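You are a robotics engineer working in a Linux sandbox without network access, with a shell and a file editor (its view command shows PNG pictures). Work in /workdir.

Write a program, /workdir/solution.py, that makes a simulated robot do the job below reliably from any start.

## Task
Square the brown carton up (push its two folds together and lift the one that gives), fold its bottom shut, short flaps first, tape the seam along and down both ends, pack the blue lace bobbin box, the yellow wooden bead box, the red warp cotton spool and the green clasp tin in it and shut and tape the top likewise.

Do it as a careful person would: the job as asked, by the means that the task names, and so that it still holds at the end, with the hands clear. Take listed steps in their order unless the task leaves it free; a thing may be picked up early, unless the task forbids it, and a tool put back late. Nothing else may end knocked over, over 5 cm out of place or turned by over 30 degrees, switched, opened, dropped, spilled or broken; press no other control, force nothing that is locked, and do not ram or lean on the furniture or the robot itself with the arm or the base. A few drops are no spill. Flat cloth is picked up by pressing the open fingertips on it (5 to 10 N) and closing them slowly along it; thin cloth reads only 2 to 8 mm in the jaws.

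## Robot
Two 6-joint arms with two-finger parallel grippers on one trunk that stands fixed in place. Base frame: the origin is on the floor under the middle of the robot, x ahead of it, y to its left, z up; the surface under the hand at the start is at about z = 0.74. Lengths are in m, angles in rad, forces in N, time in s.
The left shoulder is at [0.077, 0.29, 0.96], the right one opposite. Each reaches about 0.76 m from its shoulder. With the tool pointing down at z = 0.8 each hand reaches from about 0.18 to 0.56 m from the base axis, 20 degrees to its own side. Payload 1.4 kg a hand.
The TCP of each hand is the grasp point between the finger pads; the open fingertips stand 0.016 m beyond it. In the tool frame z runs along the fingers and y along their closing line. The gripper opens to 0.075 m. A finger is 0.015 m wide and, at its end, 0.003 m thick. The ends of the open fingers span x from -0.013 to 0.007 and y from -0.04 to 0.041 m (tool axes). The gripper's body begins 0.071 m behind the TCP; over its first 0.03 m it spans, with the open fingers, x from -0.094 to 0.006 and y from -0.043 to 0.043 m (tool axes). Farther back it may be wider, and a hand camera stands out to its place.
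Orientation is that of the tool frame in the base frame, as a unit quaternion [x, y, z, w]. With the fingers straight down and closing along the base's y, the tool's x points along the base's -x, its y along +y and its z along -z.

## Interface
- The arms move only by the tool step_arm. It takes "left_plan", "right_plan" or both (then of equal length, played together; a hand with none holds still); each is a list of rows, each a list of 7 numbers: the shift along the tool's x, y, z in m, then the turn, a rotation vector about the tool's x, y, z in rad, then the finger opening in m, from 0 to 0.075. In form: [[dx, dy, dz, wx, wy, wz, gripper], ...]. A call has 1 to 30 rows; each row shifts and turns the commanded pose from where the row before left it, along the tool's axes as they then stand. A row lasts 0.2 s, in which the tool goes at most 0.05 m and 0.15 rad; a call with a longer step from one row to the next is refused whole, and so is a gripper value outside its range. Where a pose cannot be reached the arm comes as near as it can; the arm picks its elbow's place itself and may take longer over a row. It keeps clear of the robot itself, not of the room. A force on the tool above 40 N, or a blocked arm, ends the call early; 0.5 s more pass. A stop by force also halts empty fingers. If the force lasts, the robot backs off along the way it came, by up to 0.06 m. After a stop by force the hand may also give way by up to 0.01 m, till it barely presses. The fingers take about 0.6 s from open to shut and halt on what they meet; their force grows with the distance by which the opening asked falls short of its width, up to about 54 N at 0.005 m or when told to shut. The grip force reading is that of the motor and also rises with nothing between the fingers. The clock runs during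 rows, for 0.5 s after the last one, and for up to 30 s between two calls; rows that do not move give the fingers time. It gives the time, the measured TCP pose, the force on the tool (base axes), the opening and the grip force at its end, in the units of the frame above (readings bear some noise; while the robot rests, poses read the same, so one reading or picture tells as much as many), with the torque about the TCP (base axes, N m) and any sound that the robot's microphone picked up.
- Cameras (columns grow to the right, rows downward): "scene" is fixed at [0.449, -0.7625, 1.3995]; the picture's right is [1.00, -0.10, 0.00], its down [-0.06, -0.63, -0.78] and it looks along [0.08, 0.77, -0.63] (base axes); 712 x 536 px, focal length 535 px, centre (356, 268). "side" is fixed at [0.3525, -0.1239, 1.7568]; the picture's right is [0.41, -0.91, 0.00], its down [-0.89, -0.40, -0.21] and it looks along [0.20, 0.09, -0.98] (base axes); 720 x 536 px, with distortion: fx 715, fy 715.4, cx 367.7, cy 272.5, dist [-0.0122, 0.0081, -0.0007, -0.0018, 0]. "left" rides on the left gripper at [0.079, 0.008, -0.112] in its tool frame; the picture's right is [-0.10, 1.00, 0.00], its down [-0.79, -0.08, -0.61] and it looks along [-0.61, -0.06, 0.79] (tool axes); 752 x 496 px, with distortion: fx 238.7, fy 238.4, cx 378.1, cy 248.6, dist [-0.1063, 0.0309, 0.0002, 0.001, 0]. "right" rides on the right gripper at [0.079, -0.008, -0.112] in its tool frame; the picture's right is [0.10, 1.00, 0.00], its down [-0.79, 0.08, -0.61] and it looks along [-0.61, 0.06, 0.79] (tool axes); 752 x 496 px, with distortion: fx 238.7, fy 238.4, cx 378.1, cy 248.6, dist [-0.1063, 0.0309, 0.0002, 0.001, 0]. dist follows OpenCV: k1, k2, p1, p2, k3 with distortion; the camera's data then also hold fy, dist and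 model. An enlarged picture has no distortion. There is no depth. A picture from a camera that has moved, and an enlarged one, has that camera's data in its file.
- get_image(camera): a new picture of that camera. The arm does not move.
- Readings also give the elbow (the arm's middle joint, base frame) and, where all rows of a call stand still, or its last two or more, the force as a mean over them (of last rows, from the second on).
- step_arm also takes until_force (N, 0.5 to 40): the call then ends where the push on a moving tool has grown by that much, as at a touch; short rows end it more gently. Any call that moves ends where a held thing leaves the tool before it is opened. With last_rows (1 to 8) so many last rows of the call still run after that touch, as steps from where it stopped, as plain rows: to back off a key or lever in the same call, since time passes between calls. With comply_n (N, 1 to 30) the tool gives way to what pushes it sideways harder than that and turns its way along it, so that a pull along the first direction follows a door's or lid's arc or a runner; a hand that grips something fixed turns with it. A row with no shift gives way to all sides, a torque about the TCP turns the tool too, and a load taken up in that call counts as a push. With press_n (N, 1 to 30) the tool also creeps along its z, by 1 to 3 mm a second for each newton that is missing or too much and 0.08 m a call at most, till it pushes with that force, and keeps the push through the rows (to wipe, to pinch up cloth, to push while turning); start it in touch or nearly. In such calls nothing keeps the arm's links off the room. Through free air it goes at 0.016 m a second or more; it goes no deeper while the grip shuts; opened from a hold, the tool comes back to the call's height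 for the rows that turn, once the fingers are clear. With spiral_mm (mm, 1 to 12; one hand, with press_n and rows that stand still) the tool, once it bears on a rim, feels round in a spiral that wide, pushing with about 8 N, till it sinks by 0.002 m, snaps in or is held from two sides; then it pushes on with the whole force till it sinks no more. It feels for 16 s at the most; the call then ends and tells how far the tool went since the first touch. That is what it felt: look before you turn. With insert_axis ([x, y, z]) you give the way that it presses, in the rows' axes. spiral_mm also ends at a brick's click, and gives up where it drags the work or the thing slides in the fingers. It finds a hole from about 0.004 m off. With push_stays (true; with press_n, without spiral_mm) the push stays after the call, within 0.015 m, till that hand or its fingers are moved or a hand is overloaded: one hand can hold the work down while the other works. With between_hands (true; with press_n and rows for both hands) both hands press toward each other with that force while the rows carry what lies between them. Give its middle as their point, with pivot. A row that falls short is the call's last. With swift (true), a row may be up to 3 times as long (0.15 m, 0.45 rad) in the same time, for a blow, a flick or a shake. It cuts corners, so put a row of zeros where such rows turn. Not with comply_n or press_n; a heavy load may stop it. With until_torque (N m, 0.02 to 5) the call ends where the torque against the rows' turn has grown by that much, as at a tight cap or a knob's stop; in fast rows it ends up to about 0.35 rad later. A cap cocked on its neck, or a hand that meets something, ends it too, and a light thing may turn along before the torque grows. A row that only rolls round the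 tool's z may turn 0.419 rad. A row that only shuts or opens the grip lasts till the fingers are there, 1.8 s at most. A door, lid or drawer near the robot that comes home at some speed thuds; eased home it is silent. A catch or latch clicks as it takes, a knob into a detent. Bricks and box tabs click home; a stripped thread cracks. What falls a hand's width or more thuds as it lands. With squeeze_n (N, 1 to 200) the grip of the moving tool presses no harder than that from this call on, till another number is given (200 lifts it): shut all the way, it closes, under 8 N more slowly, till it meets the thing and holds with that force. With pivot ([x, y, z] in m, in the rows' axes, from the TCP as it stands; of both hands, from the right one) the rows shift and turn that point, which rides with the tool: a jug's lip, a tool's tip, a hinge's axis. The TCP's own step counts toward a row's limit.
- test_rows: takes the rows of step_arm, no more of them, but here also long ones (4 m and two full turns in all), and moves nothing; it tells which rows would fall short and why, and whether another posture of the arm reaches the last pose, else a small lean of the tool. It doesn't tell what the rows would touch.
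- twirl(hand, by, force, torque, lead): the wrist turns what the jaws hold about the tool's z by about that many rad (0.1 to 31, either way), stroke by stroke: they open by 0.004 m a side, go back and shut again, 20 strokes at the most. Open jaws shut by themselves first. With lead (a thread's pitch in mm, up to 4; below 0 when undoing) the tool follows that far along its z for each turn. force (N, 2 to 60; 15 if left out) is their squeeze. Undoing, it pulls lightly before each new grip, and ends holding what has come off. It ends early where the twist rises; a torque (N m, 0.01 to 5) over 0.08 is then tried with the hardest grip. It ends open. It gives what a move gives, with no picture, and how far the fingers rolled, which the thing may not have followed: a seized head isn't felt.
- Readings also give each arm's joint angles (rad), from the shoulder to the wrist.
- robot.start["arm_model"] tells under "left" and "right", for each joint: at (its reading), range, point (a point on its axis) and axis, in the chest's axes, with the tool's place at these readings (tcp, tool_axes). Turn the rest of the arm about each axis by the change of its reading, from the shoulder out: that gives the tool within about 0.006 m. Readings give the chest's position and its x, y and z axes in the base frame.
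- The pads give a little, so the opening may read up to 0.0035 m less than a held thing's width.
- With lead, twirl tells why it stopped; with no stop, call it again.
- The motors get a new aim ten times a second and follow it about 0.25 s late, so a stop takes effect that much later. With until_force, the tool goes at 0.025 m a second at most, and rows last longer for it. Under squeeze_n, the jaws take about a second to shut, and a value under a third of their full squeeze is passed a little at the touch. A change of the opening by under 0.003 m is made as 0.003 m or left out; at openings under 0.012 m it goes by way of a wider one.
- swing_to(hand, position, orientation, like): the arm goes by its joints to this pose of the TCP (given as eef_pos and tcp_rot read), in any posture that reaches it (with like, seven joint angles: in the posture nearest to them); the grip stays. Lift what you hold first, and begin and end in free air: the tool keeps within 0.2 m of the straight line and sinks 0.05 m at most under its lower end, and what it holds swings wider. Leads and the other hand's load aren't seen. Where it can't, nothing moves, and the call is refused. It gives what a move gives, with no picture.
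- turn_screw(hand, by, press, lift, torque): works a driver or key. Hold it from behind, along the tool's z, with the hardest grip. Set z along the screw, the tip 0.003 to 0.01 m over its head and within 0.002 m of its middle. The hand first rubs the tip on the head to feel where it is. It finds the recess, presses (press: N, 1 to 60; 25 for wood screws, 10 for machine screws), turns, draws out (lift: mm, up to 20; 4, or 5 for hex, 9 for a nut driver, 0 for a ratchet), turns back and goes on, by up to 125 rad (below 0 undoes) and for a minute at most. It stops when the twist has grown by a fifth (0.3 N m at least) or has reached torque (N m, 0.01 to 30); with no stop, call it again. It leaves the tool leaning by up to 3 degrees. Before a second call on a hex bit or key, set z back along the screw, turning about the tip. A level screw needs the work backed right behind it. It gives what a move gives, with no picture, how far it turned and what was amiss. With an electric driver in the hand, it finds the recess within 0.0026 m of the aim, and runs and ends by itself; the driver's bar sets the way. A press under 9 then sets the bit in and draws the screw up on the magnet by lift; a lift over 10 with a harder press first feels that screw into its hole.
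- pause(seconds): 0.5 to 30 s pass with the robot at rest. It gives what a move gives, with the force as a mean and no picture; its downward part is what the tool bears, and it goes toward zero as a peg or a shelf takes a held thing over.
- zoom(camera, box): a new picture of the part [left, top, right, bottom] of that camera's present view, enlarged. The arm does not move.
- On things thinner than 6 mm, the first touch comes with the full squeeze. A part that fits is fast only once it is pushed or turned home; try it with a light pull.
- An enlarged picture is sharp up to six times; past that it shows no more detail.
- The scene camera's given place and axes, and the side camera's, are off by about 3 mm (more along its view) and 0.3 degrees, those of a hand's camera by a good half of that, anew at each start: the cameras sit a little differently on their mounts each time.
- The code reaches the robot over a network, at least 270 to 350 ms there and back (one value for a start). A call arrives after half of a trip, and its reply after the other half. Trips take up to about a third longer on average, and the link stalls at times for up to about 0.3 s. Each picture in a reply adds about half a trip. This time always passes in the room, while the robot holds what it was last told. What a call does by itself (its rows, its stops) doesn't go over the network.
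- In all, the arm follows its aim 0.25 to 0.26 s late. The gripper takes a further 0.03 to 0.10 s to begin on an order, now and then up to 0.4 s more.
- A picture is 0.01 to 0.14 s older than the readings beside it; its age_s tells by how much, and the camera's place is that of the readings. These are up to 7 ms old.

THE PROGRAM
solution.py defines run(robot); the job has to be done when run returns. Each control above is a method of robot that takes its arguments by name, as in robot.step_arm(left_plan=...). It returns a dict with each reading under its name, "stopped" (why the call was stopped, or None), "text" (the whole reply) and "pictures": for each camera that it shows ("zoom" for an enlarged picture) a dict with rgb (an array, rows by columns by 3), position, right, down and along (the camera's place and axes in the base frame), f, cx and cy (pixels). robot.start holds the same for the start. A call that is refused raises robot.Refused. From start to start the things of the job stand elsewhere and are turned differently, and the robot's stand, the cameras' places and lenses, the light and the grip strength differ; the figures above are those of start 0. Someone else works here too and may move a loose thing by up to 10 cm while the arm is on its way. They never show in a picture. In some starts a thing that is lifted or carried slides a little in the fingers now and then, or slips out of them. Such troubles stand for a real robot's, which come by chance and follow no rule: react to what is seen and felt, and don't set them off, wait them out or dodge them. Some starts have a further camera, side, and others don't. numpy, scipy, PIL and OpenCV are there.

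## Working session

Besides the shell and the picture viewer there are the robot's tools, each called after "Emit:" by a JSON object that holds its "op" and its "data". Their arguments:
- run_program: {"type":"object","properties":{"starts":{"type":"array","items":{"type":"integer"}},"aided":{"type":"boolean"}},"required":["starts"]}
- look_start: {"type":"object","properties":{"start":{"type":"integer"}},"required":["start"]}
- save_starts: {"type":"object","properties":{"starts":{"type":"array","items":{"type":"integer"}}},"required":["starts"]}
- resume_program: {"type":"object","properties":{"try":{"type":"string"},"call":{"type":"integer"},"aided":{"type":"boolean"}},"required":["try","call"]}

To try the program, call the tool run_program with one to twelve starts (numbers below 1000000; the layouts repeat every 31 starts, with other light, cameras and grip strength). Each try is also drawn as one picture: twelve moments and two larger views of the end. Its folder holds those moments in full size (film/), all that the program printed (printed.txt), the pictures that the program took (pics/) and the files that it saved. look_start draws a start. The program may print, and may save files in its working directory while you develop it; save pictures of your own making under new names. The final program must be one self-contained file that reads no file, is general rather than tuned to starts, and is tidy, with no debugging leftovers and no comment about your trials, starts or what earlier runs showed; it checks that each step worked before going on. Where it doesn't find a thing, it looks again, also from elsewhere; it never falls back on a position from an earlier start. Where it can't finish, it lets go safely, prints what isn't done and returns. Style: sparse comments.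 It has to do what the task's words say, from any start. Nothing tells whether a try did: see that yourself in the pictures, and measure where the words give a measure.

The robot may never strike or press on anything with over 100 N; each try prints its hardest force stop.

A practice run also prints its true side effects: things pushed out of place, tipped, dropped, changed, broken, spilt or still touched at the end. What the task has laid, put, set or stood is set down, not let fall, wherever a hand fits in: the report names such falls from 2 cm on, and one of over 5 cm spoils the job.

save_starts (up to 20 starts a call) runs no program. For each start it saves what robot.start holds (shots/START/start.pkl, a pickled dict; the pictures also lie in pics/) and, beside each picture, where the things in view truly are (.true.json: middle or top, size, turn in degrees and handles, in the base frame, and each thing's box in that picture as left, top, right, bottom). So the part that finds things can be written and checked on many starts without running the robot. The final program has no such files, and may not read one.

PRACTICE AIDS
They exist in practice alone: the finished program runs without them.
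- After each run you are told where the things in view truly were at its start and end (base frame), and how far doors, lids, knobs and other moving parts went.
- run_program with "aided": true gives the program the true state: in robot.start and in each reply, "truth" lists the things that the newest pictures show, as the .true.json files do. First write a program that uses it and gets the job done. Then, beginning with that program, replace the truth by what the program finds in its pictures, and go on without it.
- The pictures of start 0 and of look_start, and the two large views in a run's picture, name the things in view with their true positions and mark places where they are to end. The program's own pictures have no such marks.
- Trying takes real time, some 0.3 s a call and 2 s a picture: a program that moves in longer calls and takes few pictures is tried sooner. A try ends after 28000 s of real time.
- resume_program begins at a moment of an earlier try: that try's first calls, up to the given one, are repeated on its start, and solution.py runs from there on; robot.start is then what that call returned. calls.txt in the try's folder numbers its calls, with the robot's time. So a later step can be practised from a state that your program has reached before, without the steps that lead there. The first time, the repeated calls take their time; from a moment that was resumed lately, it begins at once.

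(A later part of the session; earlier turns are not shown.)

```bash
cd /workdir/runs; for s in 44 33 42; do echo "=== $s"; grep -E "STEP|shift|SETBACK|LETGO|STUCK|   gun|drop at|find gun|spot gun|MARGIN|route" 080_start$s/log.txt | cut -c1-210 | tail -42; done
```

```text
=== 44
   find gun [ 0.3316  0.2187 -2.7325] 1 0.09 16
   find gun [ 0.5117 -0.423   1.8926] -1 0.75 106
!!SETBACK ready_gun the tape gun does not come to its place
   shift 1 [ 0.5117 -0.423   1.8926] [ 0.4712 -0.4807  2.618 ] 19 8
   spot gun [ 0.5117 -0.423   1.8926] [ 0.513  -0.4257  1.8852] 0.74 61 ([0.508, -0.425, 0.767], 109.0, 176)
   spot gun [ 0.4712 -0.4807  2.618 ] [ 0.475  -0.4823  2.6027] 0.79 65 ([0.47, -0.484, 0.767], 150.0, 176)
   spot gun [ 0.475  -0.4823  2.6027] [ 0.4742 -0.4835  2.5994] 0.69 56 ([0.47, -0.484, 0.767], 150.0, 176)
   find gun [ 0.456  -0.4738 -0.5355] 1 0.84 152
   shift 1 [ 0.456  -0.4738 -0.5355] [ 0.475  -0.515   1.0123] 0 8
   spot gun [ 0.456  -0.4738 -0.5355] [ 0.4552 -0.4765 -0.5336] 0.52 67 ([0.454, -0.476, 0.769], -31.0, 0)
   spot gun [ 0.475  -0.515   1.0123] [ 0.4755 -0.5143  1.0119] 0.5 67 ([0.474, -0.515, 0.769], 58.0, 0)
   gun (array([ 0.4755, -0.5143,  1.0119]), np.float64(0.9999999999999997)) ([0.474, -0.515, 0.769], 58.0, 0)
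==== STEP drop 353.1
   spot gun [ 0.4755 -0.5143  1.0119] [ 0.4747 -0.5159  1.024 ] 0.68 118 ([0.474, -0.515, 0.769], 58.0, 0)
   drop at 0.5847350457588378
   find gun [ 0.5972 -0.3959  1.9108] 1 0.27 63
   find gun [ 0.6927 -0.5276 -1.0567] 1 0.16 27
   find gun [ 0.6652 -0.4389 -0.6067] 1 0.19 44
   find gun [ 0.6072 -0.4068  2.2845] -1 0.3 51
   find gun [ 0.6645 -0.5325 -0.9347] -1 0.2 32
   find gun [ 0.4955 -0.3067  2.4472] -1 0.14 33
   find gun [ 0.6092 -0.3803  2.2521] 0 0.74 135
   gun (array([ 0.6092, -0.3803,  2.2521]), np.float64(2.0917877492083663e-16)) ([0.585, -0.401, 0.789], 128.0, 90)
==== STEP ready_gun 385.4
   shift 1 [ 0.6092 -0.3803  2.2521] [ 0.4775 -0.458  -0.2618] 0 -59
   shift 0.75 [ 0.6092 -0.3803  2.2521] [ 0.5075 -0.503   0.3667] 0 -59
   shift 0.5 [ 0.6092 -0.3803  2.2521] [ 0.4775 -0.473   0.9951] 0 -59
   shift 0.25 [ 0.6092 -0.3803  2.2521] [ 0.4625 -0.458   1.6236] 0 -59
   find gun [ 0.579  -0.5677 -1.2393] 1 0.3 47
   find gun [ 0.4962 -0.4389  1.9201] 1 0.2 36
   find gun [0.3302 0.2827 1.898 ] 1 0.07 14
   find gun [ 0.5253 -0.4084  1.9139] -1 0.76 115
!!SETBACK ready_gun the tape gun does not come to its place
   shift 1 [ 0.5253 -0.4084  1.9139] [ 0.4712 -0.4807  2.618 ] 19 8
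   spot gun [ 0.5253 -0.4084  1.9139] [ 0.5259 -0.4114  1.9091] 0.73 60 ([0.521, -0.41, 0.767], 110.0, 176)
   spot gun [ 0.4712 -0.4807  2.618 ] [ 0.4727 -0.4833  2.6055] 0.79 64 ([0.468, -0.485, 0.767], 150.0, 176)
   spot gun [ 0.4727 -0.4833  2.6055] [ 0.4726 -0.4847  2.6005] 0.68 55 ([0.468, -0.485, 0.767], 150.0, 176)
   find gun [ 0.4548 -0.4746 -0.5237] 1 0.85 153
   shift 1 [ 0.4548 -0.4746 -0.5237] [ 0.475  -0.515   1.0123] 0 8
   spot gun [ 0.4548 -0.4746 -0.5237] [ 0.4524 -0.4783 -0.5405] 0.54 67 ([0.452, -0.477, 0.769], -30.0, 0)
   spot gun [ 0.475  -0.515   1.0123] [ 0.4767 -0.5132  1.0147] 0.51 70 ([0.476, -0.513, 0.769], 58.0, 0)
   gun (array([ 0.4767, -0.5132,  1.0147]), np.float64(0.9999999999999997)) ([0.476, -0.513, 0.769], 58.0, 0)
=== 33
   find gun [ 0.6425 -0.7215 -1.0833] 0 0.26 23
   find gun [ 0.6086 -0.5534  2.169 ] 0 0.14 12
   find gun [ 0.8658 -0.7606  2.3746] 0 0.21 11
   find gun [ 0.6977 -0.6844 -1.0992] 0 0.29 26
   find gun [ 0.5722 -0.5721  2.0969] 0 0.15 12
   find gun [ 0.8273 -0.8075  2.3039] 0 0.16 8
   find gun [ 0.5899 -0.6099 -0.5541] 0 0.26 28
   find gun [ 0.5621 -0.4981  2.1626] 0 0.11 16
   find gun [ 0.8471 -0.7393  2.5308] 0 0.08 6
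   find gun [ 0.6702 -0.6759 -1.1081] 1 0.25 17
   find gun [ 0.5343 -0.6614  2.9594] 1 0.14 10
   find gun [ 0.5854 -0.5708  2.0398] 1 0.09 9
   find gun [ 0.6227 -0.6778 -0.3034] -1 0.23 16
   find gun [ 0.5423 -0.6217  2.929 ] -1 0.08 4
   find gun [ 0.6214 -0.5682  2.0965] -1 0.13 12
   find gun [ 0.6157 -0.6621 -0.9138] 0 0.12 8
   find gun [ 0.6115 -0.5422  1.7268] 0 0.1 11
   find gun [ 0.4958 -0.6634 -2.3542] 0 0.15 11
   find gun [ 0.6666 -0.6163 -0.9741] 0 0.16 14
   find gun [ 0.5765 -0.583   2.1232] 0 0.12 8
   find gun [ 0.5621 -0.6856 -2.6934] 0 0.17 16
   find gun [ 0.5681 -0.5702  0.5587] 0 0.07 6
   find gun [ 0.5154 -0.6523 -1.5202] 0 0.17 7
   find gun [0.3837 0.2503 2.9279] 0 0.16 24
   find gun [ 0.6579 -0.7268 -1.2773] 1 0.17 4
   find gun [ 0.566  -0.5577  1.7945] 1 0.03 1
   find gun [ 0.3921  0.1479 -2.8313] 1 0.13 46
   find gun [ 0.6628 -0.7246 -1.0508] -1 0.18 5
   find gun [ 0.6336 -0.6088  1.7202] -1 0.08 4
   find gun [ 0.466   0.1644 -0.2812] -1 0.11 30
   find gun [ 0.6321 -0.6819 -1.0062] 0 0.04 1
   find gun [ 0.4567  0.1203 -0.6229] 0 0.1 34
   find gun [0.4027 0.2626 2.2039] 0 0.09 25
   find gun [ 0.6708 -0.6526 -1.1317] 0 0.14 4
   find gun [ 0.6645 -0.789   1.9093] 0 0.16 3
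   find gun [0.2978 0.2147 2.5989] 0 0.19 41
   find gun [ 0.6229 -0.5275  1.8864] 0 0.13 6
   find gun [0.3834 0.2499 2.934 ] 0 0.1 24
   find gun [ 0.4364  0.1613 -0.3812] 0 0.12 31
!!SETBACK ready_gun the gun is nowhere to be seen
STUCK the gun is nowhere to be seen
   gun False None
=== 42
   find gun [ 0.3885  0.1913 -0.5819] 0 0.14 28
   find gun [ 0.5463 -0.3792  2.1182] 0 0.06 13
!!SETBACK ready_gun the tape gun does not come to its place
   shift 1 [ 0.4915 -0.4286  1.4327] [ 0.4562 -0.4807  2.618 ] 17 8
   spot gun [ 0.4915 -0.4286  1.4327] [ 0.494  -0.4325  1.4162] 0.69 57 ([0.484, -0.426, 0.767], 83.0, 176)
   spot gun [ 0.4562 -0.4807  2.618 ] [ 0.4616 -0.4844  2.594 ] 0.72 59 ([0.451, -0.484, 0.767], 150.0, 176)
   spot gun [ 0.4616 -0.4844  2.594 ] [ 0.4609 -0.4863  2.5897] 0.66 54 ([0.451, -0.484, 0.767], 150.0, 176)
   find gun [ 0.4376 -0.4704 -0.5296] 1 0.81 175
   shift 1 [ 0.4376 -0.4704 -0.5296] [ 0.43   -0.53    1.0123] 0 8
   spot gun [ 0.4376 -0.4704 -0.5296] [ 0.4374 -0.4764 -0.5587] 0.52 66 ([0.432, -0.471, 0.769], -31.0, 0)
   spot gun [ 0.43   -0.53    1.0123] [ 0.4286 -0.5282  1.015 ] 0.62 87 ([0.423, -0.525, 0.769], 58.0, 0)
   gun (array([ 0.4286, -0.5282,  1.015 ]), np.float64(0.9999999999999998)) ([0.423, -0.525, 0.769], 58.0, 0)
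==== STEP drop 416.2
   spot gun [ 0.4286 -0.5282  1.015 ] [ 0.4285 -0.5313  1.0272] 0.65 111 ([0.423, -0.525, 0.769], 58.0, 0)
   drop at 0.8408886358064852
   find gun [ 0.5791 -0.329   2.0625] 1 0.25 63
   find gun [ 0.6964 -0.4348 -0.8706] 1 0.17 30
   find gun [ 0.3974  0.2295 -2.7611] 1 0.1 23
   find gun [ 0.5845 -0.3265  2.5332] -1 0.28 60
   find gun [ 0.6787 -0.4452 -0.7269] -1 0.19 32
   find gun [ 0.4684  0.2005 -0.5292] -1 0.23 51
   find gun [ 0.5731 -0.3065  2.493 ] 0 0.76 165
   gun (array([ 0.5731, -0.3065,  2.493 ]), np.float64(2.0917877492083673e-16)) ([0.55, -0.33, 0.789], 143.0, 90)
==== STEP ready_gun 449.0
   shift 1 [ 0.5731 -0.3065  2.493 ] [ 0.4625 -0.488  -0.2618] 0 -48
   shift 0.75 [ 0.5731 -0.3065  2.493 ] [ 0.4625 -0.488   0.4269] 0 -48
   shift 0.5 [ 0.5731 -0.3065  2.493 ] [ 0.4625 -0.488   1.1156] 0 -48
   shift 0.25 [ 0.5731 -0.3065  2.493 ] [ 0.4625 -0.488   1.8043] 0 -48
   find gun [ 0.6575 -0.4429 -0.5561] 1 0.21 36
   find gun [ 0.5083 -0.3913  2.6041] 1 0.18 35
   find gun [ 0.3847  0.2187 -2.7041] 1 0.12 32
   find gun [ 0.5161 -0.3527  2.5731] -1 0.61 103
!!SETBACK ready_gun the tape gun does not come to its place
   shift 1 [ 0.5161 -0.3527  2.5731] [ 0.4562 -0.4807  2.618 ] 19 8
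   spot gun [ 0.5161 -0.3527  2.5731] [ 0.5201 -0.3531  2.5642] 0.78 61 ([0.509, -0.353, 0.767], 148.0, 176)
   spot gun [ 0.4562 -0.4807  2.618 ] [ 0.4601 -0.4843  2.5991] 0.79 64 ([0.449, -0.483, 0.767], 150.0, 176)
   spot gun [ 0.4601 -0.4843  2.5991] [ 0.4602 -0.4863  2.5982] 0.69 56 ([0.449, -0.483, 0.767], 150.0, 176)
   find gun [ 0.438  -0.4726 -0.5197] 1 0.8 174
   shift 1 [ 0.438  -0.4726 -0.5197] [ 0.43   -0.53    1.0123] 0 8
   spot gun [ 0.438  -0.4726 -0.5197] [ 0.44   -0.4787 -0.5414] 0.54 69 ([0.432, -0.473, 0.769], -31.0, 0)
   spot gun [ 0.43   -0.53    1.0123] [ 0.429  -0.53    1.0072] 0.6 85 ([0.423, -0.527, 0.769], 58.0, 0)
   gun (array([ 0.429 , -0.53  ,  1.0072]), np.float64(0.9999999999999998)) ([0.423, -0.527, 0.769], 58.0, 0)
```

```bash
cd /workdir/runs; grep -nE "STEP|shift|SETBACK|LETGO|STUCK|   gun|drop at|spot gun|MARGIN|route" 080_start33/log.txt | cut -c1-210 | head -30; echo; for s in 44 42; do grep -E "STEP|SETBACK|   gun " 080_start$s/log.txt | cut -c1-200; done
```

```text
1:==== STEP get_ready 0.0
39:   gun (array([ 0.4534, -0.3832,  0.3251]), np.float64(1.0)) ([0.452, -0.388, 0.769], 18.0, 0)
40:==== STEP clear_table 30.4
41:   shift 1 [ 0.4534 -0.3832  0.3251] [ 0.43   -0.53    1.0123] 0 8
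43:   spot gun [ 0.4534 -0.3832  0.3251] [ 0.4535 -0.3834  0.3387] 0.62 83 ([0.452, -0.388, 0.769], 18.0, 0)
53:   spot gun [ 0.43   -0.53    1.0123] [ 0.4287 -0.532   1.0011] 0.55 72 ([0.428, -0.535, 0.769], 57.0, 0)
55:   gun (array([ 0.4287, -0.532 ,  1.0011]), np.float64(0.9999999999999998)) ([0.428, -0.535, 0.769], 57.0, 0)
56:==== STEP drop 69.2
58:   spot gun [ 0.4287 -0.532   1.0011] [ 0.4291 -0.5343  1.0154] 0.68 116 ([0.428, -0.535, 0.769], 57.0, 0)
64:   drop at 0.38515825880775334
86:   gun (array([ 0.6305, -0.5236,  2.1574]), np.float64(2.0917877492083658e-16)) None
87:==== STEP ready_gun 101.2
88:   shift 1 [ 0.6305 -0.5236  2.1574] [ 0.4625 -0.488  -0.2618] 0 -90
89:   shift 0.75 [ 0.6305 -0.5236  2.1574] [ 0.4625 -0.488   0.343 ] 0 -90
90:   shift 0.5 [ 0.6305 -0.5236  2.1574] [ 0.4625 -0.488   0.9478] 0 -90
91:   shift 0.25 [ 0.6305 -0.5236  2.1574] [ 0.4625 -0.488   1.5526] 0 -90
139:   shift 1 [ 0.6576 -0.6772 -0.9017] [ 0.4625 -0.488  -0.2618] 5 8
141:   spot gun [ 0.6576 -0.6772 -0.9017] [ 0.6484 -0.6827 -0.927 ] 0.26 26 ([0.636, -0.623, 0.78], 101.0, 95)
229:!!SETBACK ready_gun the gun is nowhere to be seen
299:!!SETBACK ready_gun the gun is nowhere to be seen
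369:!!SETBACK ready_gun the gun is nowhere to be seen
374:STUCK the gun is nowhere to be seen
376:   gun False None

==== STEP get_ready 0.0
   gun (array([ 0.5303, -0.4185, -0.1397]), np.float64(0.9999999999999999)) None
==== STEP clear_table 31.4
   gun (array([ 0.4758, -0.5162,  0.9999]), np.float64(0.9999999999999998)) ([0.476, -0.516, 0.769], 57.0, 0)
==== STEP drop 68.6
   gun (array([ 0.5904, -0.3813,  2.4238]), np.float64(2.0917877492083658e-16)) ([0.57, -0.405, 0.789], 138.0, 90)
==== STEP ready_gun 102.5
!!SETBACK ready_gun the tape gun does not come to its place
   gun (array([ 0.475 , -0.5152,  1.0172]), np.float64(0.9999999999999998)) ([0.474, -0.515, 0.769], 58.0, 0)
==== STEP drop 211.3
   gun (array([ 0.5917, -0.3911,  2.248 ]), np.float64(2.0917877492083663e-16)) ([0.568, -0.412, 0.789], 128.0, 90)
==== STEP ready_gun 244.0
!!SETBACK ready_gun the tape gun does not come to its place
   gun (array([ 0.4755, -0.5143,  1.0119]), np.float64(0.9999999999999997)) ([0.474, -0.515, 0.769], 58.0, 0)
==== STEP drop 353.1
   gun (array([ 0.6092, -0.3803,  2.2521]), np.float64(2.0917877492083663e-16)) ([0.585, -0.401, 0.789], 128.0, 90)
==== STEP ready_gun 385.4
!!SETBACK ready_gun the tape gun does not come to its place
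   gun (array([ 0.4767, -0.5132,  1.0147]), np.float64(0.9999999999999997)) ([0.476, -0.513, 0.769], 58.0, 0)
==== STEP get_ready 0.0
   gun (array([ 0.5271, -0.4806, -0.1367]), np.float64(1.0)) None
==== STEP clear_table 31.2
   gun (array([ 0.4284, -0.529 ,  1.0051]), np.float64(0.9999999999999998)) ([0.422, -0.526, 0.769], 58.0, 0)
==== STEP drop 139.5
   gun (array([ 0.5975, -0.4138,  1.3657]), np.float64(2.0917877492083658e-16)) ([0.563, -0.407, 0.789], 78.0, 90)
==== STEP ready_gun 172.6
!!SETBACK ready_gun the tape gun does not come to its place
   gun (array([ 0.4283, -0.5302,  1.0063]), np.float64(0.9999999999999998)) ([0.422, -0.528, 0.769], 58.0, 0)
==== STEP drop 278.8
   gun (array([ 0.598 , -0.3916,  2.4558]), np.float64(2.0917877492083658e-16)) ([0.575, -0.413, 0.789], 140.0, 90)
==== STEP ready_gun 311.2
!!SETBACK ready_gun the tape gun does not come to its place
   gun (array([ 0.4286, -0.5282,  1.015 ]), np.float64(0.9999999999999998)) ([0.423, -0.525, 0.769], 58.0, 0)
==== STEP drop 416.2
   gun (array([ 0.5731, -0.3065,  2.493 ]), np.float64(2.0917877492083673e-16)) ([0.55, -0.33, 0.789], 143.0, 90)
==== STEP ready_gun 449.0
!!SETBACK ready_gun the tape gun does not come to its place
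   gun (array([ 0.429 , -0.53  ,  1.0072]), np.float64(0.9999999999999998)) ([0.423, -0.527, 0.769], 58.0, 0)
```

View /workdir/runs/080_start33/film.png

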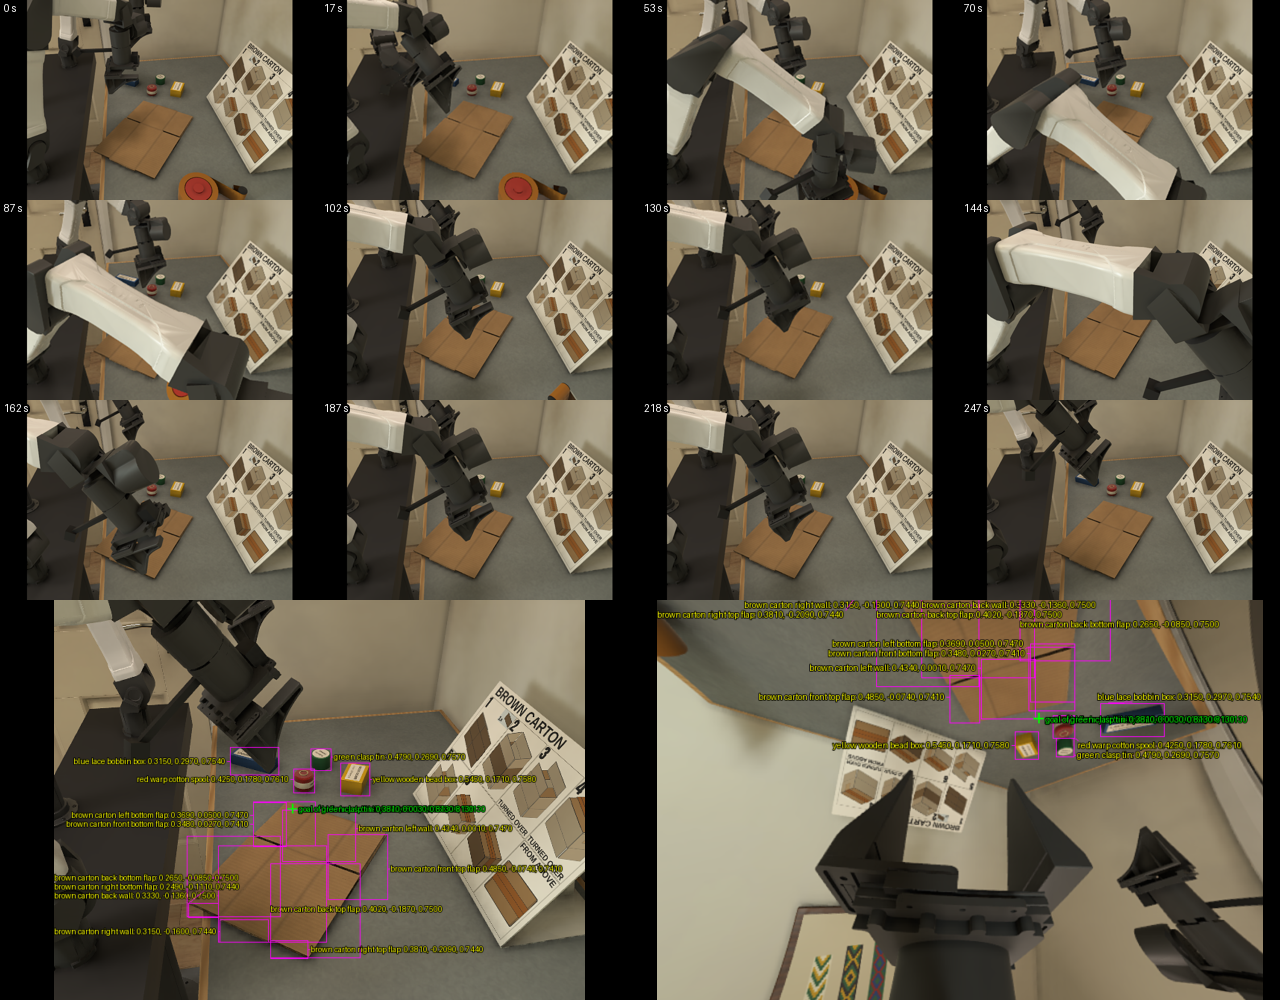

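```bash
cd /workdir/runs/080_start33; sed -n 64,142p log.txt | grep -v "find gun.* 0\.[01][0-9]* " | cut -c1-220 | head -50; ls pics | tail -60 | tr '\n' ' '; grep -n "" calls.txt | sed -n '45,80p' | cut -c1-160
```

```text
   drop at 0.38515825880775334
#42 t87 r [489 -493 955] e[-4 -8 -11|-3 1 0] F[-1 0 -5] o21.8 
#43 t88 r [490 -487 961] e[-3 -1 -5|-1 0 -0] F[2 -2 -0] o39.7 
#44 t89 l [371 33 911] e[-0 -1 -0|-0 0 -0] F[0 -1 2] o74.9 
#45 t91 l [362 42 988] e[0 -1 -2|0 0 0] F[3 -2 0] o74.9 
#47 t94 r [488 -486 960] e[-2 1 -2|0 0 -0] F[1 -0 -1] o47.7 
#48 t95 r [456 -505 1024] e[-0 -0 -4|0 0 -0] F[-2 3 -3] o47.7 
#50 t99 r [351 -289 970] e[0 1 -2|0 0 0] F[4 0 2] o47.7 
#51 t101 l [338 219 989] e[-2 -1 -2|-0 1 0] F[1 -1 1] o74.9 
   spots [(array([ 0.695, -0.595]), np.float64(0.77)), (array([ 0.605, -0.535]), np.float64(0.72)), (array([ 0.54 , -0.525]), np.float64(0.64)), (array([ 0.7  , -0.695]), np.float64(0.49)), (array([ 0.795, -0.585]), np.f
   spots [(array([ 0.565, -0.5  ]), np.float64(0.74)), (array([ 0.675, -0.62 ]), np.float64(0.69)), (array([ 0.68 , -0.685]), np.float64(0.57)), (array([ 0.61, -0.43]), np.float64(0.31)), (array([ 0.79, -0.57]), np.float
   spots [(array([ 0.575, -0.505]), np.float64(0.74)), (array([ 0.655, -0.575]), np.float64(0.71)), (array([ 0.665, -0.67 ]), np.float64(0.57)), (array([0.32 , 0.195]), np.float64(0.28)), (array([0.53, 0.17]), np.float64
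   spots [(array([ 0.655, -0.575]), np.float64(0.75)), (array([ 0.58, -0.51]), np.float64(0.75)), (array([ 0.665, -0.665]), np.float64(0.52)), (array([0.31, 0.23]), np.float64(0.29)), (array([0.54, 0.13]), np.float64(0.2
   spots [(array([ 0.555, -0.5  ]), np.float64(0.69)), (array([0.365, 0.21 ]), np.float64(0.28)), (array([0.45, 0.18]), np.float64(0.28)), (array([ 0.685, -0.275]), np.float64(0.17)), (array([ 0.685, -0.24 ]), np.float64
   find gun [ 0.6899 -0.6067 -0.7582] 1 0.21 26
   find gun [ 0.6244 -0.556   1.7853] 1 0.26 32
   find gun [ 0.6559 -0.6186 -0.7679] -1 0.28 30
   find gun [ 0.6305 -0.5236  2.1574] 0 0.68 70
   PIC56 bb=0 bt=0 bw=178 fb=0 ft=0 lb=0 lw=2 rb=-0 rt=-0 rw=2 carton[0.417, -0.023, 0.741] -127.0 0
   gun (array([ 0.6305, -0.5236,  2.1574]), np.float64(2.0917877492083658e-16)) None
==== STEP ready_gun 101.2
   shift 1 [ 0.6305 -0.5236  2.1574] [ 0.4625 -0.488  -0.2618] 0 -90
   shift 0.75 [ 0.6305 -0.5236  2.1574] [ 0.4625 -0.488   0.343 ] 0 -90
   shift 0.5 [ 0.6305 -0.5236  2.1574] [ 0.4625 -0.488   0.9478] 0 -90
   shift 0.25 [ 0.6305 -0.5236  2.1574] [ 0.4625 -0.488   1.5526] 0 -90
#57 t110 r [577 -505 904] e[-2 0 1|-0 0 0] F[0 -0 1] o0.0 
#58 t116 r [432 -453 832] e[-1 1 -1|0 0 -0] F[4 -2 -0] o0.0 
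#59 t118 r [481 -474 912] e[-2 -1 -1|0 0 -0] F[1 0 -2] o0.0 
#60 t119 l [351 289 971] e[0 -1 -0|-0 -0 -0] F[1 1 1] o74.9 
#61 t121 r [494 -471 1039] e[-1 -1 -1|0 0 0] F[-2 -0 -3] o0.0 
   spots [(array([ 0.68 , -0.615]), np.float64(0.69)), (array([ 0.685, -0.705]), np.float64(0.59)), (array([0.39, 0.23]), np.float64(0.27)), (array([0.435, 0.295]), np.float64(0.27)), (array([0.47 , 0.135]), np.float64(0
   spots [(array([ 0.675, -0.63 ]), np.float64(0.65)), (array([ 0.62, -0.53]), np.float64(0.62)), (array([ 0.665, -0.69 ]), np.float64(0.58)), (array([0.475, 0.145]), np.float64(0.28)), (array([0.38 , 0.225]), np.float64
   spots [(array([ 0.6 , -0.53]), np.float64(0.63)), (array([ 0.655, -0.615]), np.float64(0.61)), (array([ 0.665, -0.69 ]), np.float64(0.57)), (array([0.415, 0.08 ]), np.float64(0.29)), (array([0.375, 0.235]), np.float64
   spots [(array([ 0.605, -0.54 ]), np.float64(0.67)), (array([ 0.665, -0.6  ]), np.float64(0.63)), (array([ 0.665, -0.685]), np.float64(0.56)), (array([0.31, 0.23]), np.float64(0.29)), (array([0.375, 0.065]), np.float64
   spots [(array([ 0.6  , -0.565]), np.float64(0.77)), (array([0.365, 0.215]), np.float64(0.31)), (array([0.45 , 0.185]), np.float64(0.31)), (array([ 0.73, -0.52]), np.float64(0.25)), (array([ 0.66, -0.67]), np.float64(0
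   find gun [ 0.658  -0.6075  1.8035] -1 0.3 32
   find gun [ 0.6681 -0.6881 -1.0143] -1 0.3 29
   find gun [ 0.6371 -0.5238  2.0235] 0 0.2 25
   find gun [ 0.6668 -0.6002  1.5057] 0 0.23 31
   find gun [ 0.6371 -0.682  -1.0723] 0 0.35 38
   find gun [ 0.583  -0.5455  1.9881] 0 0.22 23
   find gun [ 0.6971 -0.6598 -1.2058] 0 0.33 43
   find gun [ 0.654  -0.5648  1.9594] 0 0.38 54
#66 t129 r [349 -290 971] e[-2 -1 -0|0 0 0] F[0 1 -0] o0.0 
#67 t130 l [339 221 991] e[-1 1 -0|0 0 -0] F[3 -2 1] o74.9 
   spots [(array([ 0.725, -0.635]), np.float64(0.97)), (array([ 0.6  , -0.565]), np.float64(0.65)), (array([ 0.845, -0.665]), np.float64(0.44)), (array([ 0.915, -0.635]), np.float64(0.39)), (array([ 0.93 , -0.665]), np.f
   spots [(array([ 0.61 , -0.545]), np.float64(0.74)), (array([ 0.705, -0.675]), np.float64(0.74)), (array([ 0.85 , -0.655]), np.float64(0.41)), (array([ 0.92 , -0.645]), np.float64(0.39)), (array([ 0.56, -0.67]), np.flo
   spots [(array([ 0.685, -0.645]), np.float64(0.71)), (array([ 0.71 , -0.605]), np.float64(0.7)), (array([ 0.585, -0.535]), np.float64(0.69)), (array([ 0.86, -0.64]), np.float64(0.6)), (array([ 0.93, -0.68]), np.float64
   spots [(array([ 0.695, -0.635]), np.float64(0.74)), (array([ 0.58, -0.54]), np.float64(0.67)), (array([ 0.93, -0.68]), np.float64(0.59)), (array([ 0.865, -0.645]), np.float64(0.58)), (array([ 0.575, -0.675]), np.float
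   spots [(array([ 0.615, -0.555]), np.float64(0.75)), (array([ 0.525, -0.495]), np.float64(0.73)), (array([ 0.75 , -0.585]), np.float64(0.56)), (array([0.365, 0.21 ]), np.float64(0.29)), (array([0.45, 0.18]), np.float64
111_side.json 111_side.png 113_left.json 113_left.png 114_right.json 114_right.png 115_scene.json 115_scene.png 116_side.json 116_side.png 126_left.json 126_left.png 127_right.json 127_right.png 128_scene.json 128_scene.png 129_side.json 129_side.png 132_left.json 132_left.png 133_right.json 133_right.png 134_scene.json 134_scene.png 135_side.json 135_side.png 137_left.json 137_left.png 138_right.json 138_right.png 139_scene.json 139_scene.png 140_side.json 140_side.png 150_left.json 150_left.png 151_right.json 151_right.png 152_scene.json 152_scene.png 153_side.json 153_side.png 156_left.json 156_left.png 157_right.json 157_right.png 158_scene.json 158_scene.png 159_side.json 159_side.png 161_left.json 161_left.png 162_right.json 162_right.png 163_scene.json 163_scene.png 164_side.json 164_side.png 171_right.json 171_right.png 45:45 90.9 s step_arm
46:46 91.9 s swing_to
47:47 93.5 s step_arm
48:48 95.1 s step_arm
49:49 96.1 s swing_to
50:50 98.8 s step_arm
51:51 101.2 s step_arm
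52:52 101.5 s get_image
53:53 102.0 s get_image
54:54 102.5 s get_image
55:55 102.9 s get_image
56:56 106.4 s get_image
57:57 109.5 s step_arm
58:58 116.1 s step_arm
59:59 117.8 s step_arm
60:60 119.3 s step_arm
61:61 121.0 s step_arm
62:62 121.3 s get_image
63:63 121.8 s get_image
64:64 122.3 s get_image
65:65 122.8 s get_image
66:66 128.6 s step_arm
67:67 130.1 s step_arm
68:68 130.4 s get_image
69:69 130.9 s get_image
70:70 131.4 s get_image
71:71 131.9 s get_image
72:72 138.4 s step_arm
73:73 138.8 s get_image
74:74 140.5 s step_arm
75:75 142.7 s step_arm
76:76 143.0 s get_image
77:77 143.5 s get_image
78:78 144.0 s get_image
79:79 144.5 s get_image
80:80 151.1 s step_arm
```

```bash
cd /workdir/src; cat c_geo.py e_find.py
```

```text
# ---------------------------------------------------------------- room for the hands

PLATFORM = flat_pose((-0.03, 0, 0.8), 0), (0.2, 0.43, 0.05)
WALL = flat_pose((0, 0.76, 1), 0), (1, 0.3, 1)
NOTHING = np.zeros((0, 4))


def hand_balls(opening=0.0):
    """The hand as balls (x, y, z, radius) in the tool frame."""
    balls = []
    for s in (-1, 1):
        y = s * opening / 2
        balls += [(x, y + s * r, z, r) for z, r, xs in ((0.013, 0.002, (0.005, -0.011)), (-0.005, 0.0045, (0.003, -0.013)),
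                                                        (-0.025, 0.0075, (0, -0.02)), (-0.045, 0.011, (-0.004, -0.035)),
                                                        (-0.062, 0.014, (-0.008, -0.035, -0.064))) for x in xs]
        balls += [(x, s * 0.031, -0.085, 0.013) for x in (-0.006, -0.044, -0.082)]
    balls += [(x, 0, -0.085, 0.013) for x in (-0.006, -0.082)]
    balls += [(-0.044, 0, z, 0.033) for z in (-0.115, -0.14)] + [(-0.044, 0, -0.17, 0.045)]
    balls += [(0.079, 0, -0.112, 0.02), (0.05, 0, -0.12, 0.008), (0.025, 0, -0.127, 0.008), (0, 0, -0.133, 0.008)]
    return np.array(balls)


def placed(pose, balls):
    return np.column_stack([pose(balls[:, :3]), balls[:, 3]])


def arm_balls(hand, pose, opening=0.0, load=NOTHING):
    elbow, knuckle, wrist, _ = chain(hand, joints(hand, pose)[0])
    motor = wrist + 0.062 * np.cross(unit(wrist - knuckle), unit(np.cross(UP, wrist - shoulder(hand))))
    links = [(*(knuckle + wrist) / 2, 0.045), (*motor, 0.037)] + [(*(knuckle + t * (elbow - knuckle)), 0.042) for t in np.linspace(0, 1, 5)]
    links += [(*(elbow + t * (shoulder(hand) - elbow)), 0.045) for t in (0.2, 0.4, 0.6, 0.8, 1)]
    return np.vstack([placed(pose, hand_balls(opening)), placed(pose, load), links])


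def clear_of_box(balls, pose, half):
    d = np.abs(pose.inv()(balls[:, :3])) - half
    return (np.linalg.norm(np.maximum(d, 0), axis=1) + np.minimum(d.max(axis=1), 0) - balls[:, 3]).min()


def clear_of_balls(a, b):
    return (np.linalg.norm(a[:, None, :3] - b[None, :, :3], axis=2) - a[:, None, 3] - b[None, :, 3]).min()


def clear_of_room(balls, boxes):
    return min([(balls[:, 2] - balls[:, 3]).min() - TABLE] + [clear_of_box(balls, *b) for b in boxes])


def route(hand, start, goal, boxes, avoided, opening, load):
    """Poses to pass on the way, even in the joint angles, that keep clear of the boxes and the other arm."""
    def room(pose):
        balls = arm_balls(hand, pose, opening, load)
        return min(clear_of_room(balls, boxes), clear_of_balls(balls, avoided))

    ends = [(p.p, room(p)) for p in (start, goal)]

    def worst(way):
        q = [joints(hand, p)[0] for p in [start] + way]
        found = 1.0
        for a, b in zip(q, q[1:]):
            for t in np.linspace(0, 1, 3 + int(np.abs(b - a).max() / 0.12))[1:]:
                pose = tool(hand, a + t * (b - a))
                need = min([0.035] + [c + 0.25 * np.linalg.norm(pose.p - p) - 0.004 for p, c in ends])
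                found = min(found, room(pose) - need)
        return found

    def lifted(pose, up, home):
        return eased(hand, pose.shifted(up * UP + home * unit((shoulder(hand) - pose.p) * (1, 1, 0))))

    options = [[goal]]
    for up, home in (0.05, 0), (0.1, 0), (0.15, 0.03), (0.2, 0.06), (0.1, 0.1), (0.25, 0.1):
        top = max(start.p[2], goal.p[2]) + up - 0.05
        a, b = [lifted(p, max(top - p.p[2], up / 2), home) for p in (start, goal)]
        middle = lifted(tool(hand, (joints(hand, start)[0] + joints(hand, goal)[0]) / 2), up, home)
        options += [w for w in ([middle, goal], [a, goal], [b, goal], [a, b, goal], [a, middle, b, goal]) if margin(hand, w[:-1]) > rad(2)]
    best, most = None, -1.0
    for way in options:
        found = worst(way)
        if found > most:
            best, most = way, found
        if most >= 0:
            break
    return best, most


def go(A, boxes, grip=None, **goals):
    """Takes the hands through free air to their goals."""
    ways = {}
    for h, goal in goals.items():
        o = other(h)
        there, bound = [arm_balls(o, p, A.grip[o], A.load[o]) for p in (A.cmd[o], goals.get(o, A.cmd[o]))]
        opening = (grip or {}).get(h, A.grip[h])
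        ways[h], room = route(h, A.cmd[h], goal, boxes, np.vstack([there, bound]), max(A.grip[h], opening), A.load[h])
        if room < -0.015 and len(goals) > 1:
            for h in sorted(goals, key=lambda h: SIDE[h] * (goals[h].p[1] - A.cmd[h].p[1])):
                go(A, boxes, grip and {h: grip.get(h, A.grip[h])}, **{h: goals[h]})
            return
        mine = arm_balls(h, goal, opening)
        ends = clear_of_room(mine, boxes), clear_of_balls(mine, bound)
        if room < -0.012 or ends[0] < 0.004 or ends[1] < 0.03:
            log('   !!route', h, len(ways[h]), round(room, 3), np.round(ends, 3))
        if room < -0.04 or ends[1] < 0.005 or clear_of_box(mine, *WALL) < -0.02:
            raise Trouble(f'the {h} arm has no free way')
    if ways:
        A.travel(**ways, grip=grip)
    for h in A.astray & set(goals):
        A.reset(h)
        A.travel(**{h: goals[h]})


# ---------------------------------------------------------------- finding things

CELL = 0.005
GRID = np.stack(np.meshgrid(np.arange(-0.12, 0.95, CELL), np.arange(-0.8, 0.6, CELL), indexing='ij'), axis=-1)
FAULT_SPREAD = vec(0.008, 0.015, 0.02, 0.035, 0.025, 0.045, 0.008, 0.008, 0.008, 0.004, 0.004, 0.004)
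SURVEY = {'left': rad([(26, 8, 94, 62, 86, -51), (-1, 10, 109, 44, 54, -87), (81, 9, 134, 36, 145, -93),
                       (75, -1, 140, 13, 136, -83), (-8, -23, 147, 44, 40, 87), (37, 27, 86, 54, 90, 40)]),
          'right': rad([(18, 10, 100, 59, 94, -33), (7, 5, 124, 33, 77, -85), (62, -29, 147, 58, 139, -102),
                        (40, -7, 114, 61, 130, 14), (-15, 31, 88, 76, 52, 93), (-30, -2, 151, 8, 39, 96)])}


class Plan:
    """The table from above, put together from several views."""

    def __init__(self, views, height=0.02):
        points = np.dstack([GRID, np.full(GRID.shape[:2], TABLE + height)])
        self.colours = [v.colours(points) for v in views]
        self.weights = [v.sees(points.reshape(-1, 3)).reshape(GRID.shape[:2]) * v.focal[0] ** 2 * max(v.pose.p[2] - TABLE - height, 0)
                        / np.linalg.norm(points - v.pose.p, axis=2) ** 3 for v in views]

    def share(self, test):
        return (sum(w * test(c) for c, w in zip(self.colours, self.weights)) / (sum(self.weights) + 1e-9)).astype(np.float32)

    def spots(self, parts, period=np.pi):
        """The likeliest places of a thing on the grey table, best first."""
        parts = [(np.vstack(solids), self.share(paint.covers)) for solids, paint, _ in parts if isinstance(paint, Paint)]
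        span = int(max(np.linalg.norm(corners[:, :2], axis=1).max() for corners, _ in parts) / CELL) + 6
        yaws = np.arange(0, period, rad(6 if span > 25 else 18))
        scores = np.zeros((len(yaws), *GRID.shape[:2]))
        for score, yaw in zip(scores, yaws):
            for corners, share in parts:
                inside = np.zeros((2 * span + 1,) * 2, np.uint8)
                corners = flat_pose((0, 0, 0), yaw)(corners)[:, 1::-1] / CELL + span
                cv2.fillConvexPoly(inside, cv2.convexHull(np.rint(corners).astype(np.int32)), 1)
                around = cv2.dilate(inside, np.ones((11, 11))) - inside
                score += cv2.filter2D(share, -1, inside / inside.sum() - around / around.sum(), borderType=cv2.BORDER_CONSTANT)
        best = scores.max(axis=0) * np.minimum(ndimage.uniform_filter(self.share(GREY.covers), 2 * span + 9) / 0.35, 1)
        peaks = np.argwhere((best == ndimage.maximum_filter(best, 15)) & (best > 0.04))
        peaks = sorted(map(tuple, peaks), key=lambda p: -best[p])[:8]
        log('   spots', [(GRID[p], round(best[p], 2)) for p in peaks])
        return [on_table((*GRID[p], yaws[scores[:, p[0], p[1]].argmax()])) for p in peaks]


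def slots_side(views, pose):
    """The flat carton's pose, turned so that the slots of its upper layer lie on its left half."""
    def darkness(y):
        total = 0
        for v in views:
            line = pose([(x, y, 0.01) for x in (-0.11, -0.09, -0.07, 0.07, 0.09, 0.11)])
            across = line[v.sees(line)][:, None] + np.arange(-0.012, 0.0121, 0.001)[:, None] * pose.R[:, 1]
            light = v.sample(v.rgb, v.project(across))[..., 0]
            total += (1 - light.min(axis=1) / (np.median(light, axis=1) + 1)).sum()
        return total
    return pose if darkness(0.03) > darkness(-0.03) else pose.turned(UP, np.pi)


def locate(views, parts, guess, spread=(0.015, 0.15), reach=24):
    place = lambda x: on_table(x) * on_table(numbers(guess)).inv() * guess
    fit = Fit(views, lambda x: moved(place(x), parts), numbers(guess), np.repeat(spread, (2, 1))).solve(reach)
    return place(fit.x), fit


def find(views, name, known, plan=None):
    """The thing's pose on the table, or None."""
    plan = plan or Plan(views)
    if name == 'gun':
        lies = zip((ON_PLATE, ON_HUB, *ON_EDGE), [plan] * 2 + [Plan(views, 0.035)] * 2 + [Plan(views, 0.09)])
        guesses = [g * lie for lie, seen in lies for g in seen.spots(moved(lie, SHAPES[name]), 2 * np.pi)[:3]]
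    else:
        gun = [bounds(known['gun'], SHAPES['gun'])] if name in ITEMS and 'gun' in known else []
        guesses = [g for g in plan.spots(SHAPES[name]) if clear_of_room(vec((*g.p + 0.02 * UP, 0)), gun) > 0][:3]
    best, most = None, 0.4
    for guess in guesses:
        turns = rad([0, 45, 90, 135] if name in ITEMS and name not in ROUND else [0])
        pose, fit = max((locate(views, SHAPES[name], guess.turned(UP, a), (0.012, 0.2)) for a in turns), key=lambda found: found[1].support)
        if name == 'carton':
            pose, fit = locate(views, SHAPES[name], slots_side(views, pose), (0.005, 0.03), 8)
        log('   find', name, numbers(pose), round(pose.R[2, 2]), round(fit.support, 2), int(fit.hits.sum()))
        if fit.support > most and fit.hits.sum() > 15:
            best, most = pose, fit.support
        if most > 0.6:
            break
    return best


def table_map(views, things):
    """For each cell of the grid, how far inside the table's open top it lies."""
    def hull(cells):
        return cv2.fillConvexPoly(np.zeros(GRID.shape[:2], np.uint8), cv2.convexHull(np.rint(cells[:, ::-1]).astype(np.int32)), 1) > 0

    grey = Plan(views, 0).share(lambda c: GREY.covers(c) & (np.abs(np.log(c[..., 1] + 0.01)) < 0.45)) > 0.5
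    covered = {name: hull((pose(np.vstack([s for solids, _, _ in SHAPES[name] for s in solids]))[:, :2] - GRID[0, 0]) / CELL)
               for name, pose in things.items()}
    top = grey | ndimage.binary_dilation(np.any(list(covered.values()), axis=0), iterations=3)
    parts = ndimage.label(ndimage.binary_opening(top, iterations=3))[0]
    top = parts == np.median(parts[covered['carton']])
    top = ndimage.binary_fill_holes(top) & hull(np.argwhere(ndimage.binary_opening(top & grey, iterations=3)))
    return ndimage.distance_transform_edt(top) * CELL


def find_leaflet(views):
    """A box for the leaflet that leans on the table, in a list; the list is empty if there is none."""
    def sheet(x):
        return on_table(x) * Pose((0, 0, 0), rot_y(rad(30))) * flat_pose((0, 0, 0.1485), 0)

    pale = Plan(views, 0).share(lambda c: (hue_and_depth(c)[1] < 0.22) & (c[..., 1] > 1.25))
    yaws, scores = rad(np.arange(-70, 41, 4)), []
    for yaw in yaws:
        foot, around = np.zeros((2, 111, 111))
        for mask, points in (foot, np.mgrid[0.01:0.01:1j, -0.2:0.2:30j]), (around, np.mgrid[-0.02:-0.02:1j, -0.2:0.2:20j]), \
                            (around, np.mgrid[-0.01:0.02:5j, -0.24:0.24:2j]):
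            mask[tuple(np.rint(rot_z(yaw)[:2, :2] @ points.reshape(2, -1) / CELL + 55).astype(int))] = 1
        scores.append(cv2.filter2D(pale, -1, foot / foot.sum() - around / around.sum(), borderType=cv2.BORDER_CONSTANT))
    k, *cell = np.unravel_index(np.argmax(scores), np.shape(scores))
    fit = Fit(views, lambda x: [([sheet(x)(CUBE * (0.001, 0.21, 0.1485))], Label(), [])], (*GRID[tuple(cell)], yaws[k]), (0.015, 0.015, 0.06)).solve()
    log('   leaflet', np.max(scores), GRID[tuple(cell)], yaws[k], fit.x, fit.support)
    return [(sheet(fit.x) * flat_pose((0.03, 0, 0), 0), vec(0.03, 0.21, 0.1485))] * int(fit.support > 0.3)


class Robot(Arms):
    """The arms and the cameras, and where the things are."""

    def __init__(self, robot):
        super().__init__(robot)
        pictures = robot.start['pictures']
        self.mount = {h: self.reading(h).inv() * camera_pose(pictures[h]) for h in HANDS}
        self.fixed = {c: (camera_pose(p), (0.003, 0.005)) for c, p in pictures.items() if c not in HANDS}
        self.packed, self.doubts, self.leaflet = {}, [], []
        self.carton = self.table = self.home = self.squaring = self.taping = None
        self.load = {h: NOTHING for h in HANDS}
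        self.sink = 0.0

    def view(self, camera, pic):
        balls = {h: arm_balls(h, self.read(h), self.opening(h), self.load[h]) for h in HANDS}
        if camera in self.fixed:
            pose, slack = self.fixed[camera]
            return View(pic, pose, np.vstack(list(balls.values())) + (0, 0, 0, 0.018), camera, slack)
        pose = self.read(camera) * self.mount[camera]
        own = balls.pop(camera)
        own = own[np.linalg.norm(own[:, :3] - pose.p, axis=1) > own[:, 3] + 0.078] + (0, 0, 0, 0.008)
        view = View(pic, pose, np.vstack([own, balls.popitem()[1] + (0, 0, 0, 0.018)]), camera)
        view.reading = self.reading(camera)
        return view

    def inland(self, points):
        return ndimage.map_coordinates(self.table, ((np.atleast_2d(points)[:, :2] - GRID[0, 0]) / CELL).T, order=0)

    def look(self, *cameras):
        return [self.view(c, self.robot.get_image(camera=c)['pictures'][c]) for c in cameras]

    def aim(self, view, fault):
        return actual(view.name, view.reading, fault) * self.mount[view.name]

    def adopt(self, hand, fault, views):
        self.correct(hand, fault)
        for v in views:
            if v.name == hand:
                pose = self.aim(v, fault)
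                v.balls, v.pose = placed(pose * v.pose.inv(), v.balls), pose

    def calibrate(self, views):
        """Finds the things, and from their outlines in all views the faults of the arms."""
        carton = Plan(views, 0.01).spots(SHAPES['carton'])
        if not carton:
            raise Trouble('no flat carton is in sight')
        x, spread = numbers(carton[0]), (0.012, 0.012, 0.06)
        for h in 'right', 'left':
            fit = Fit([v for v in views if v.name == h or v.name in self.fixed], lambda x: moved(on_table(x), SHAPES['carton']),
                      np.r_[x, np.zeros(12)], np.r_[spread, FAULT_SPREAD],
                      lambda x, v: self.aim(v, x[3:]) if v.name == h else v.pose).solve(42)
            log('   arm', h, fit.x, fit.support)
            x, spread = fit.x[:3], (0.004, 0.004, 0.015)
            self.adopt(h, fit.x[3:], views)
        plan, found = Plan(views), {}
        for name in SHAPES:
            if pose := find(views, name, found, plan):
                found[name] = pose
        if 'carton' not in found:
            raise Trouble('the flat carton is not seen clearly')
        faults = lambda x, h: x[12:24] if h == 'right' else x[:12]
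        fit = Fit(views, lambda x: [p for k, name in enumerate(found) for p in moved(on_table(x[24 + 3 * k:]), SHAPES[name])],
                  np.r_[np.zeros(24), np.ravel([numbers(p) for p in found.values()])],
                  np.r_[FAULT_SPREAD, FAULT_SPREAD, (0.02, 0.02, 0.1) * len(found)],
                  lambda x, v: self.aim(v, faults(x, v.name)) if v.name in HANDS else v.pose)
        fit.all[:24] = np.r_[FAULT['left'], FAULT['right']]
        fit.improve(12).improve(6).improve(4)
        log('   all', fit.x[:12], fit.x[12:24], round(fit.support, 2), (fit.hits.sum(axis=1) / (fit.counts.sum(axis=1) + 1)).round(2))
        for h in HANDS:
            self.adopt(h, faults(fit.x, h), views)
        for k, v in enumerate(views):
            if v.name in self.fixed:
                self.fixed[v.name] = fit.camera(k), (0.0015, 0.0015)
        self.things.update({name: on_table(fit.x[24 + 3 * k:]) for k, name in enumerate(found)})
        self.table, self.leaflet = table_map(views, self.things), find_leaflet(views)

    def feel(self, **poses):
        """Lowers the fingertips onto the table, and corrects their length by the height at which they bear."""
        self.move(**{h: p.shifted(0.008 * UP) for h, p in poses.items()}, step=0.02)
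        for depth in np.arange(0.002, 0.025, 0.005):
            self.move(**{h: p.shifted(-depth * UP) for h, p in poses.items()}, rest=1)
            for h in [h for h, p in poses.items() if self.read(h).p[2] - p.p[2] + depth > 0.0055]:
                tips = placed(self.read(h), hand_balls(self.opening(h)))
                longer = ((tips[:, 2] - tips[:, 3]).min() - TABLE) / -poses.pop(h).R[2, 2]
                log('   longer', h, longer)
                self.mount[h] = self.mount[h].shifted((0, 0, -longer))
                self.correct(h, FAULT[h] + longer * np.eye(12)[11])
            if not poses:
                return
        raise Trouble('a fingertip found no table to stand on')

    def survey(self):
        views = [self.view(c, pic) for c, pic in self.robot.start['pictures'].items()]
        for left, right in zip(SURVEY['left'], SURVEY['right']):
            go(self, [PLATFORM, (flat_pose((0.5, 0, TABLE), 0), (0.5, 0.8, 0.06))], left=tool('left', left), right=tool('right', right))
            views += self.look(*HANDS)
        return views
```

```bash
cd /workdir/runs/080_start33; python3 - <<'E'
from PIL import Image
import glob
fs=sorted(glob.glob('pics/*_right.png'))
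print([f[5:8] for f in fs])
import json
sel=[f for f in fs if 80<=int(f[5:8])<=135][:6]
ims=[Image.open(f).convert('RGB').resize((564,372)) for f in sel]
W=Image.new('RGB',(564*3,372*2))
for i,m in enumerate(ims): W.paste(m,((i%3)*564,(i//3)*372))
W.save('/tmp/m.png'); print(sel)
E
```

```text
['000', '003', '007', '011', '015', '020', '024', '025', '029', '041', '042', '046', '051', '053', '068', '071', '080', '087', '092', '096', '103', '109', '114', '127', '133', '138', '151', '157', '162', '171']
['pics/080_right.png', 'pics/087_right.png', 'pics/092_right.png', 'pics/096_right.png', 'pics/103_right.png', 'pics/109_right.png']
```

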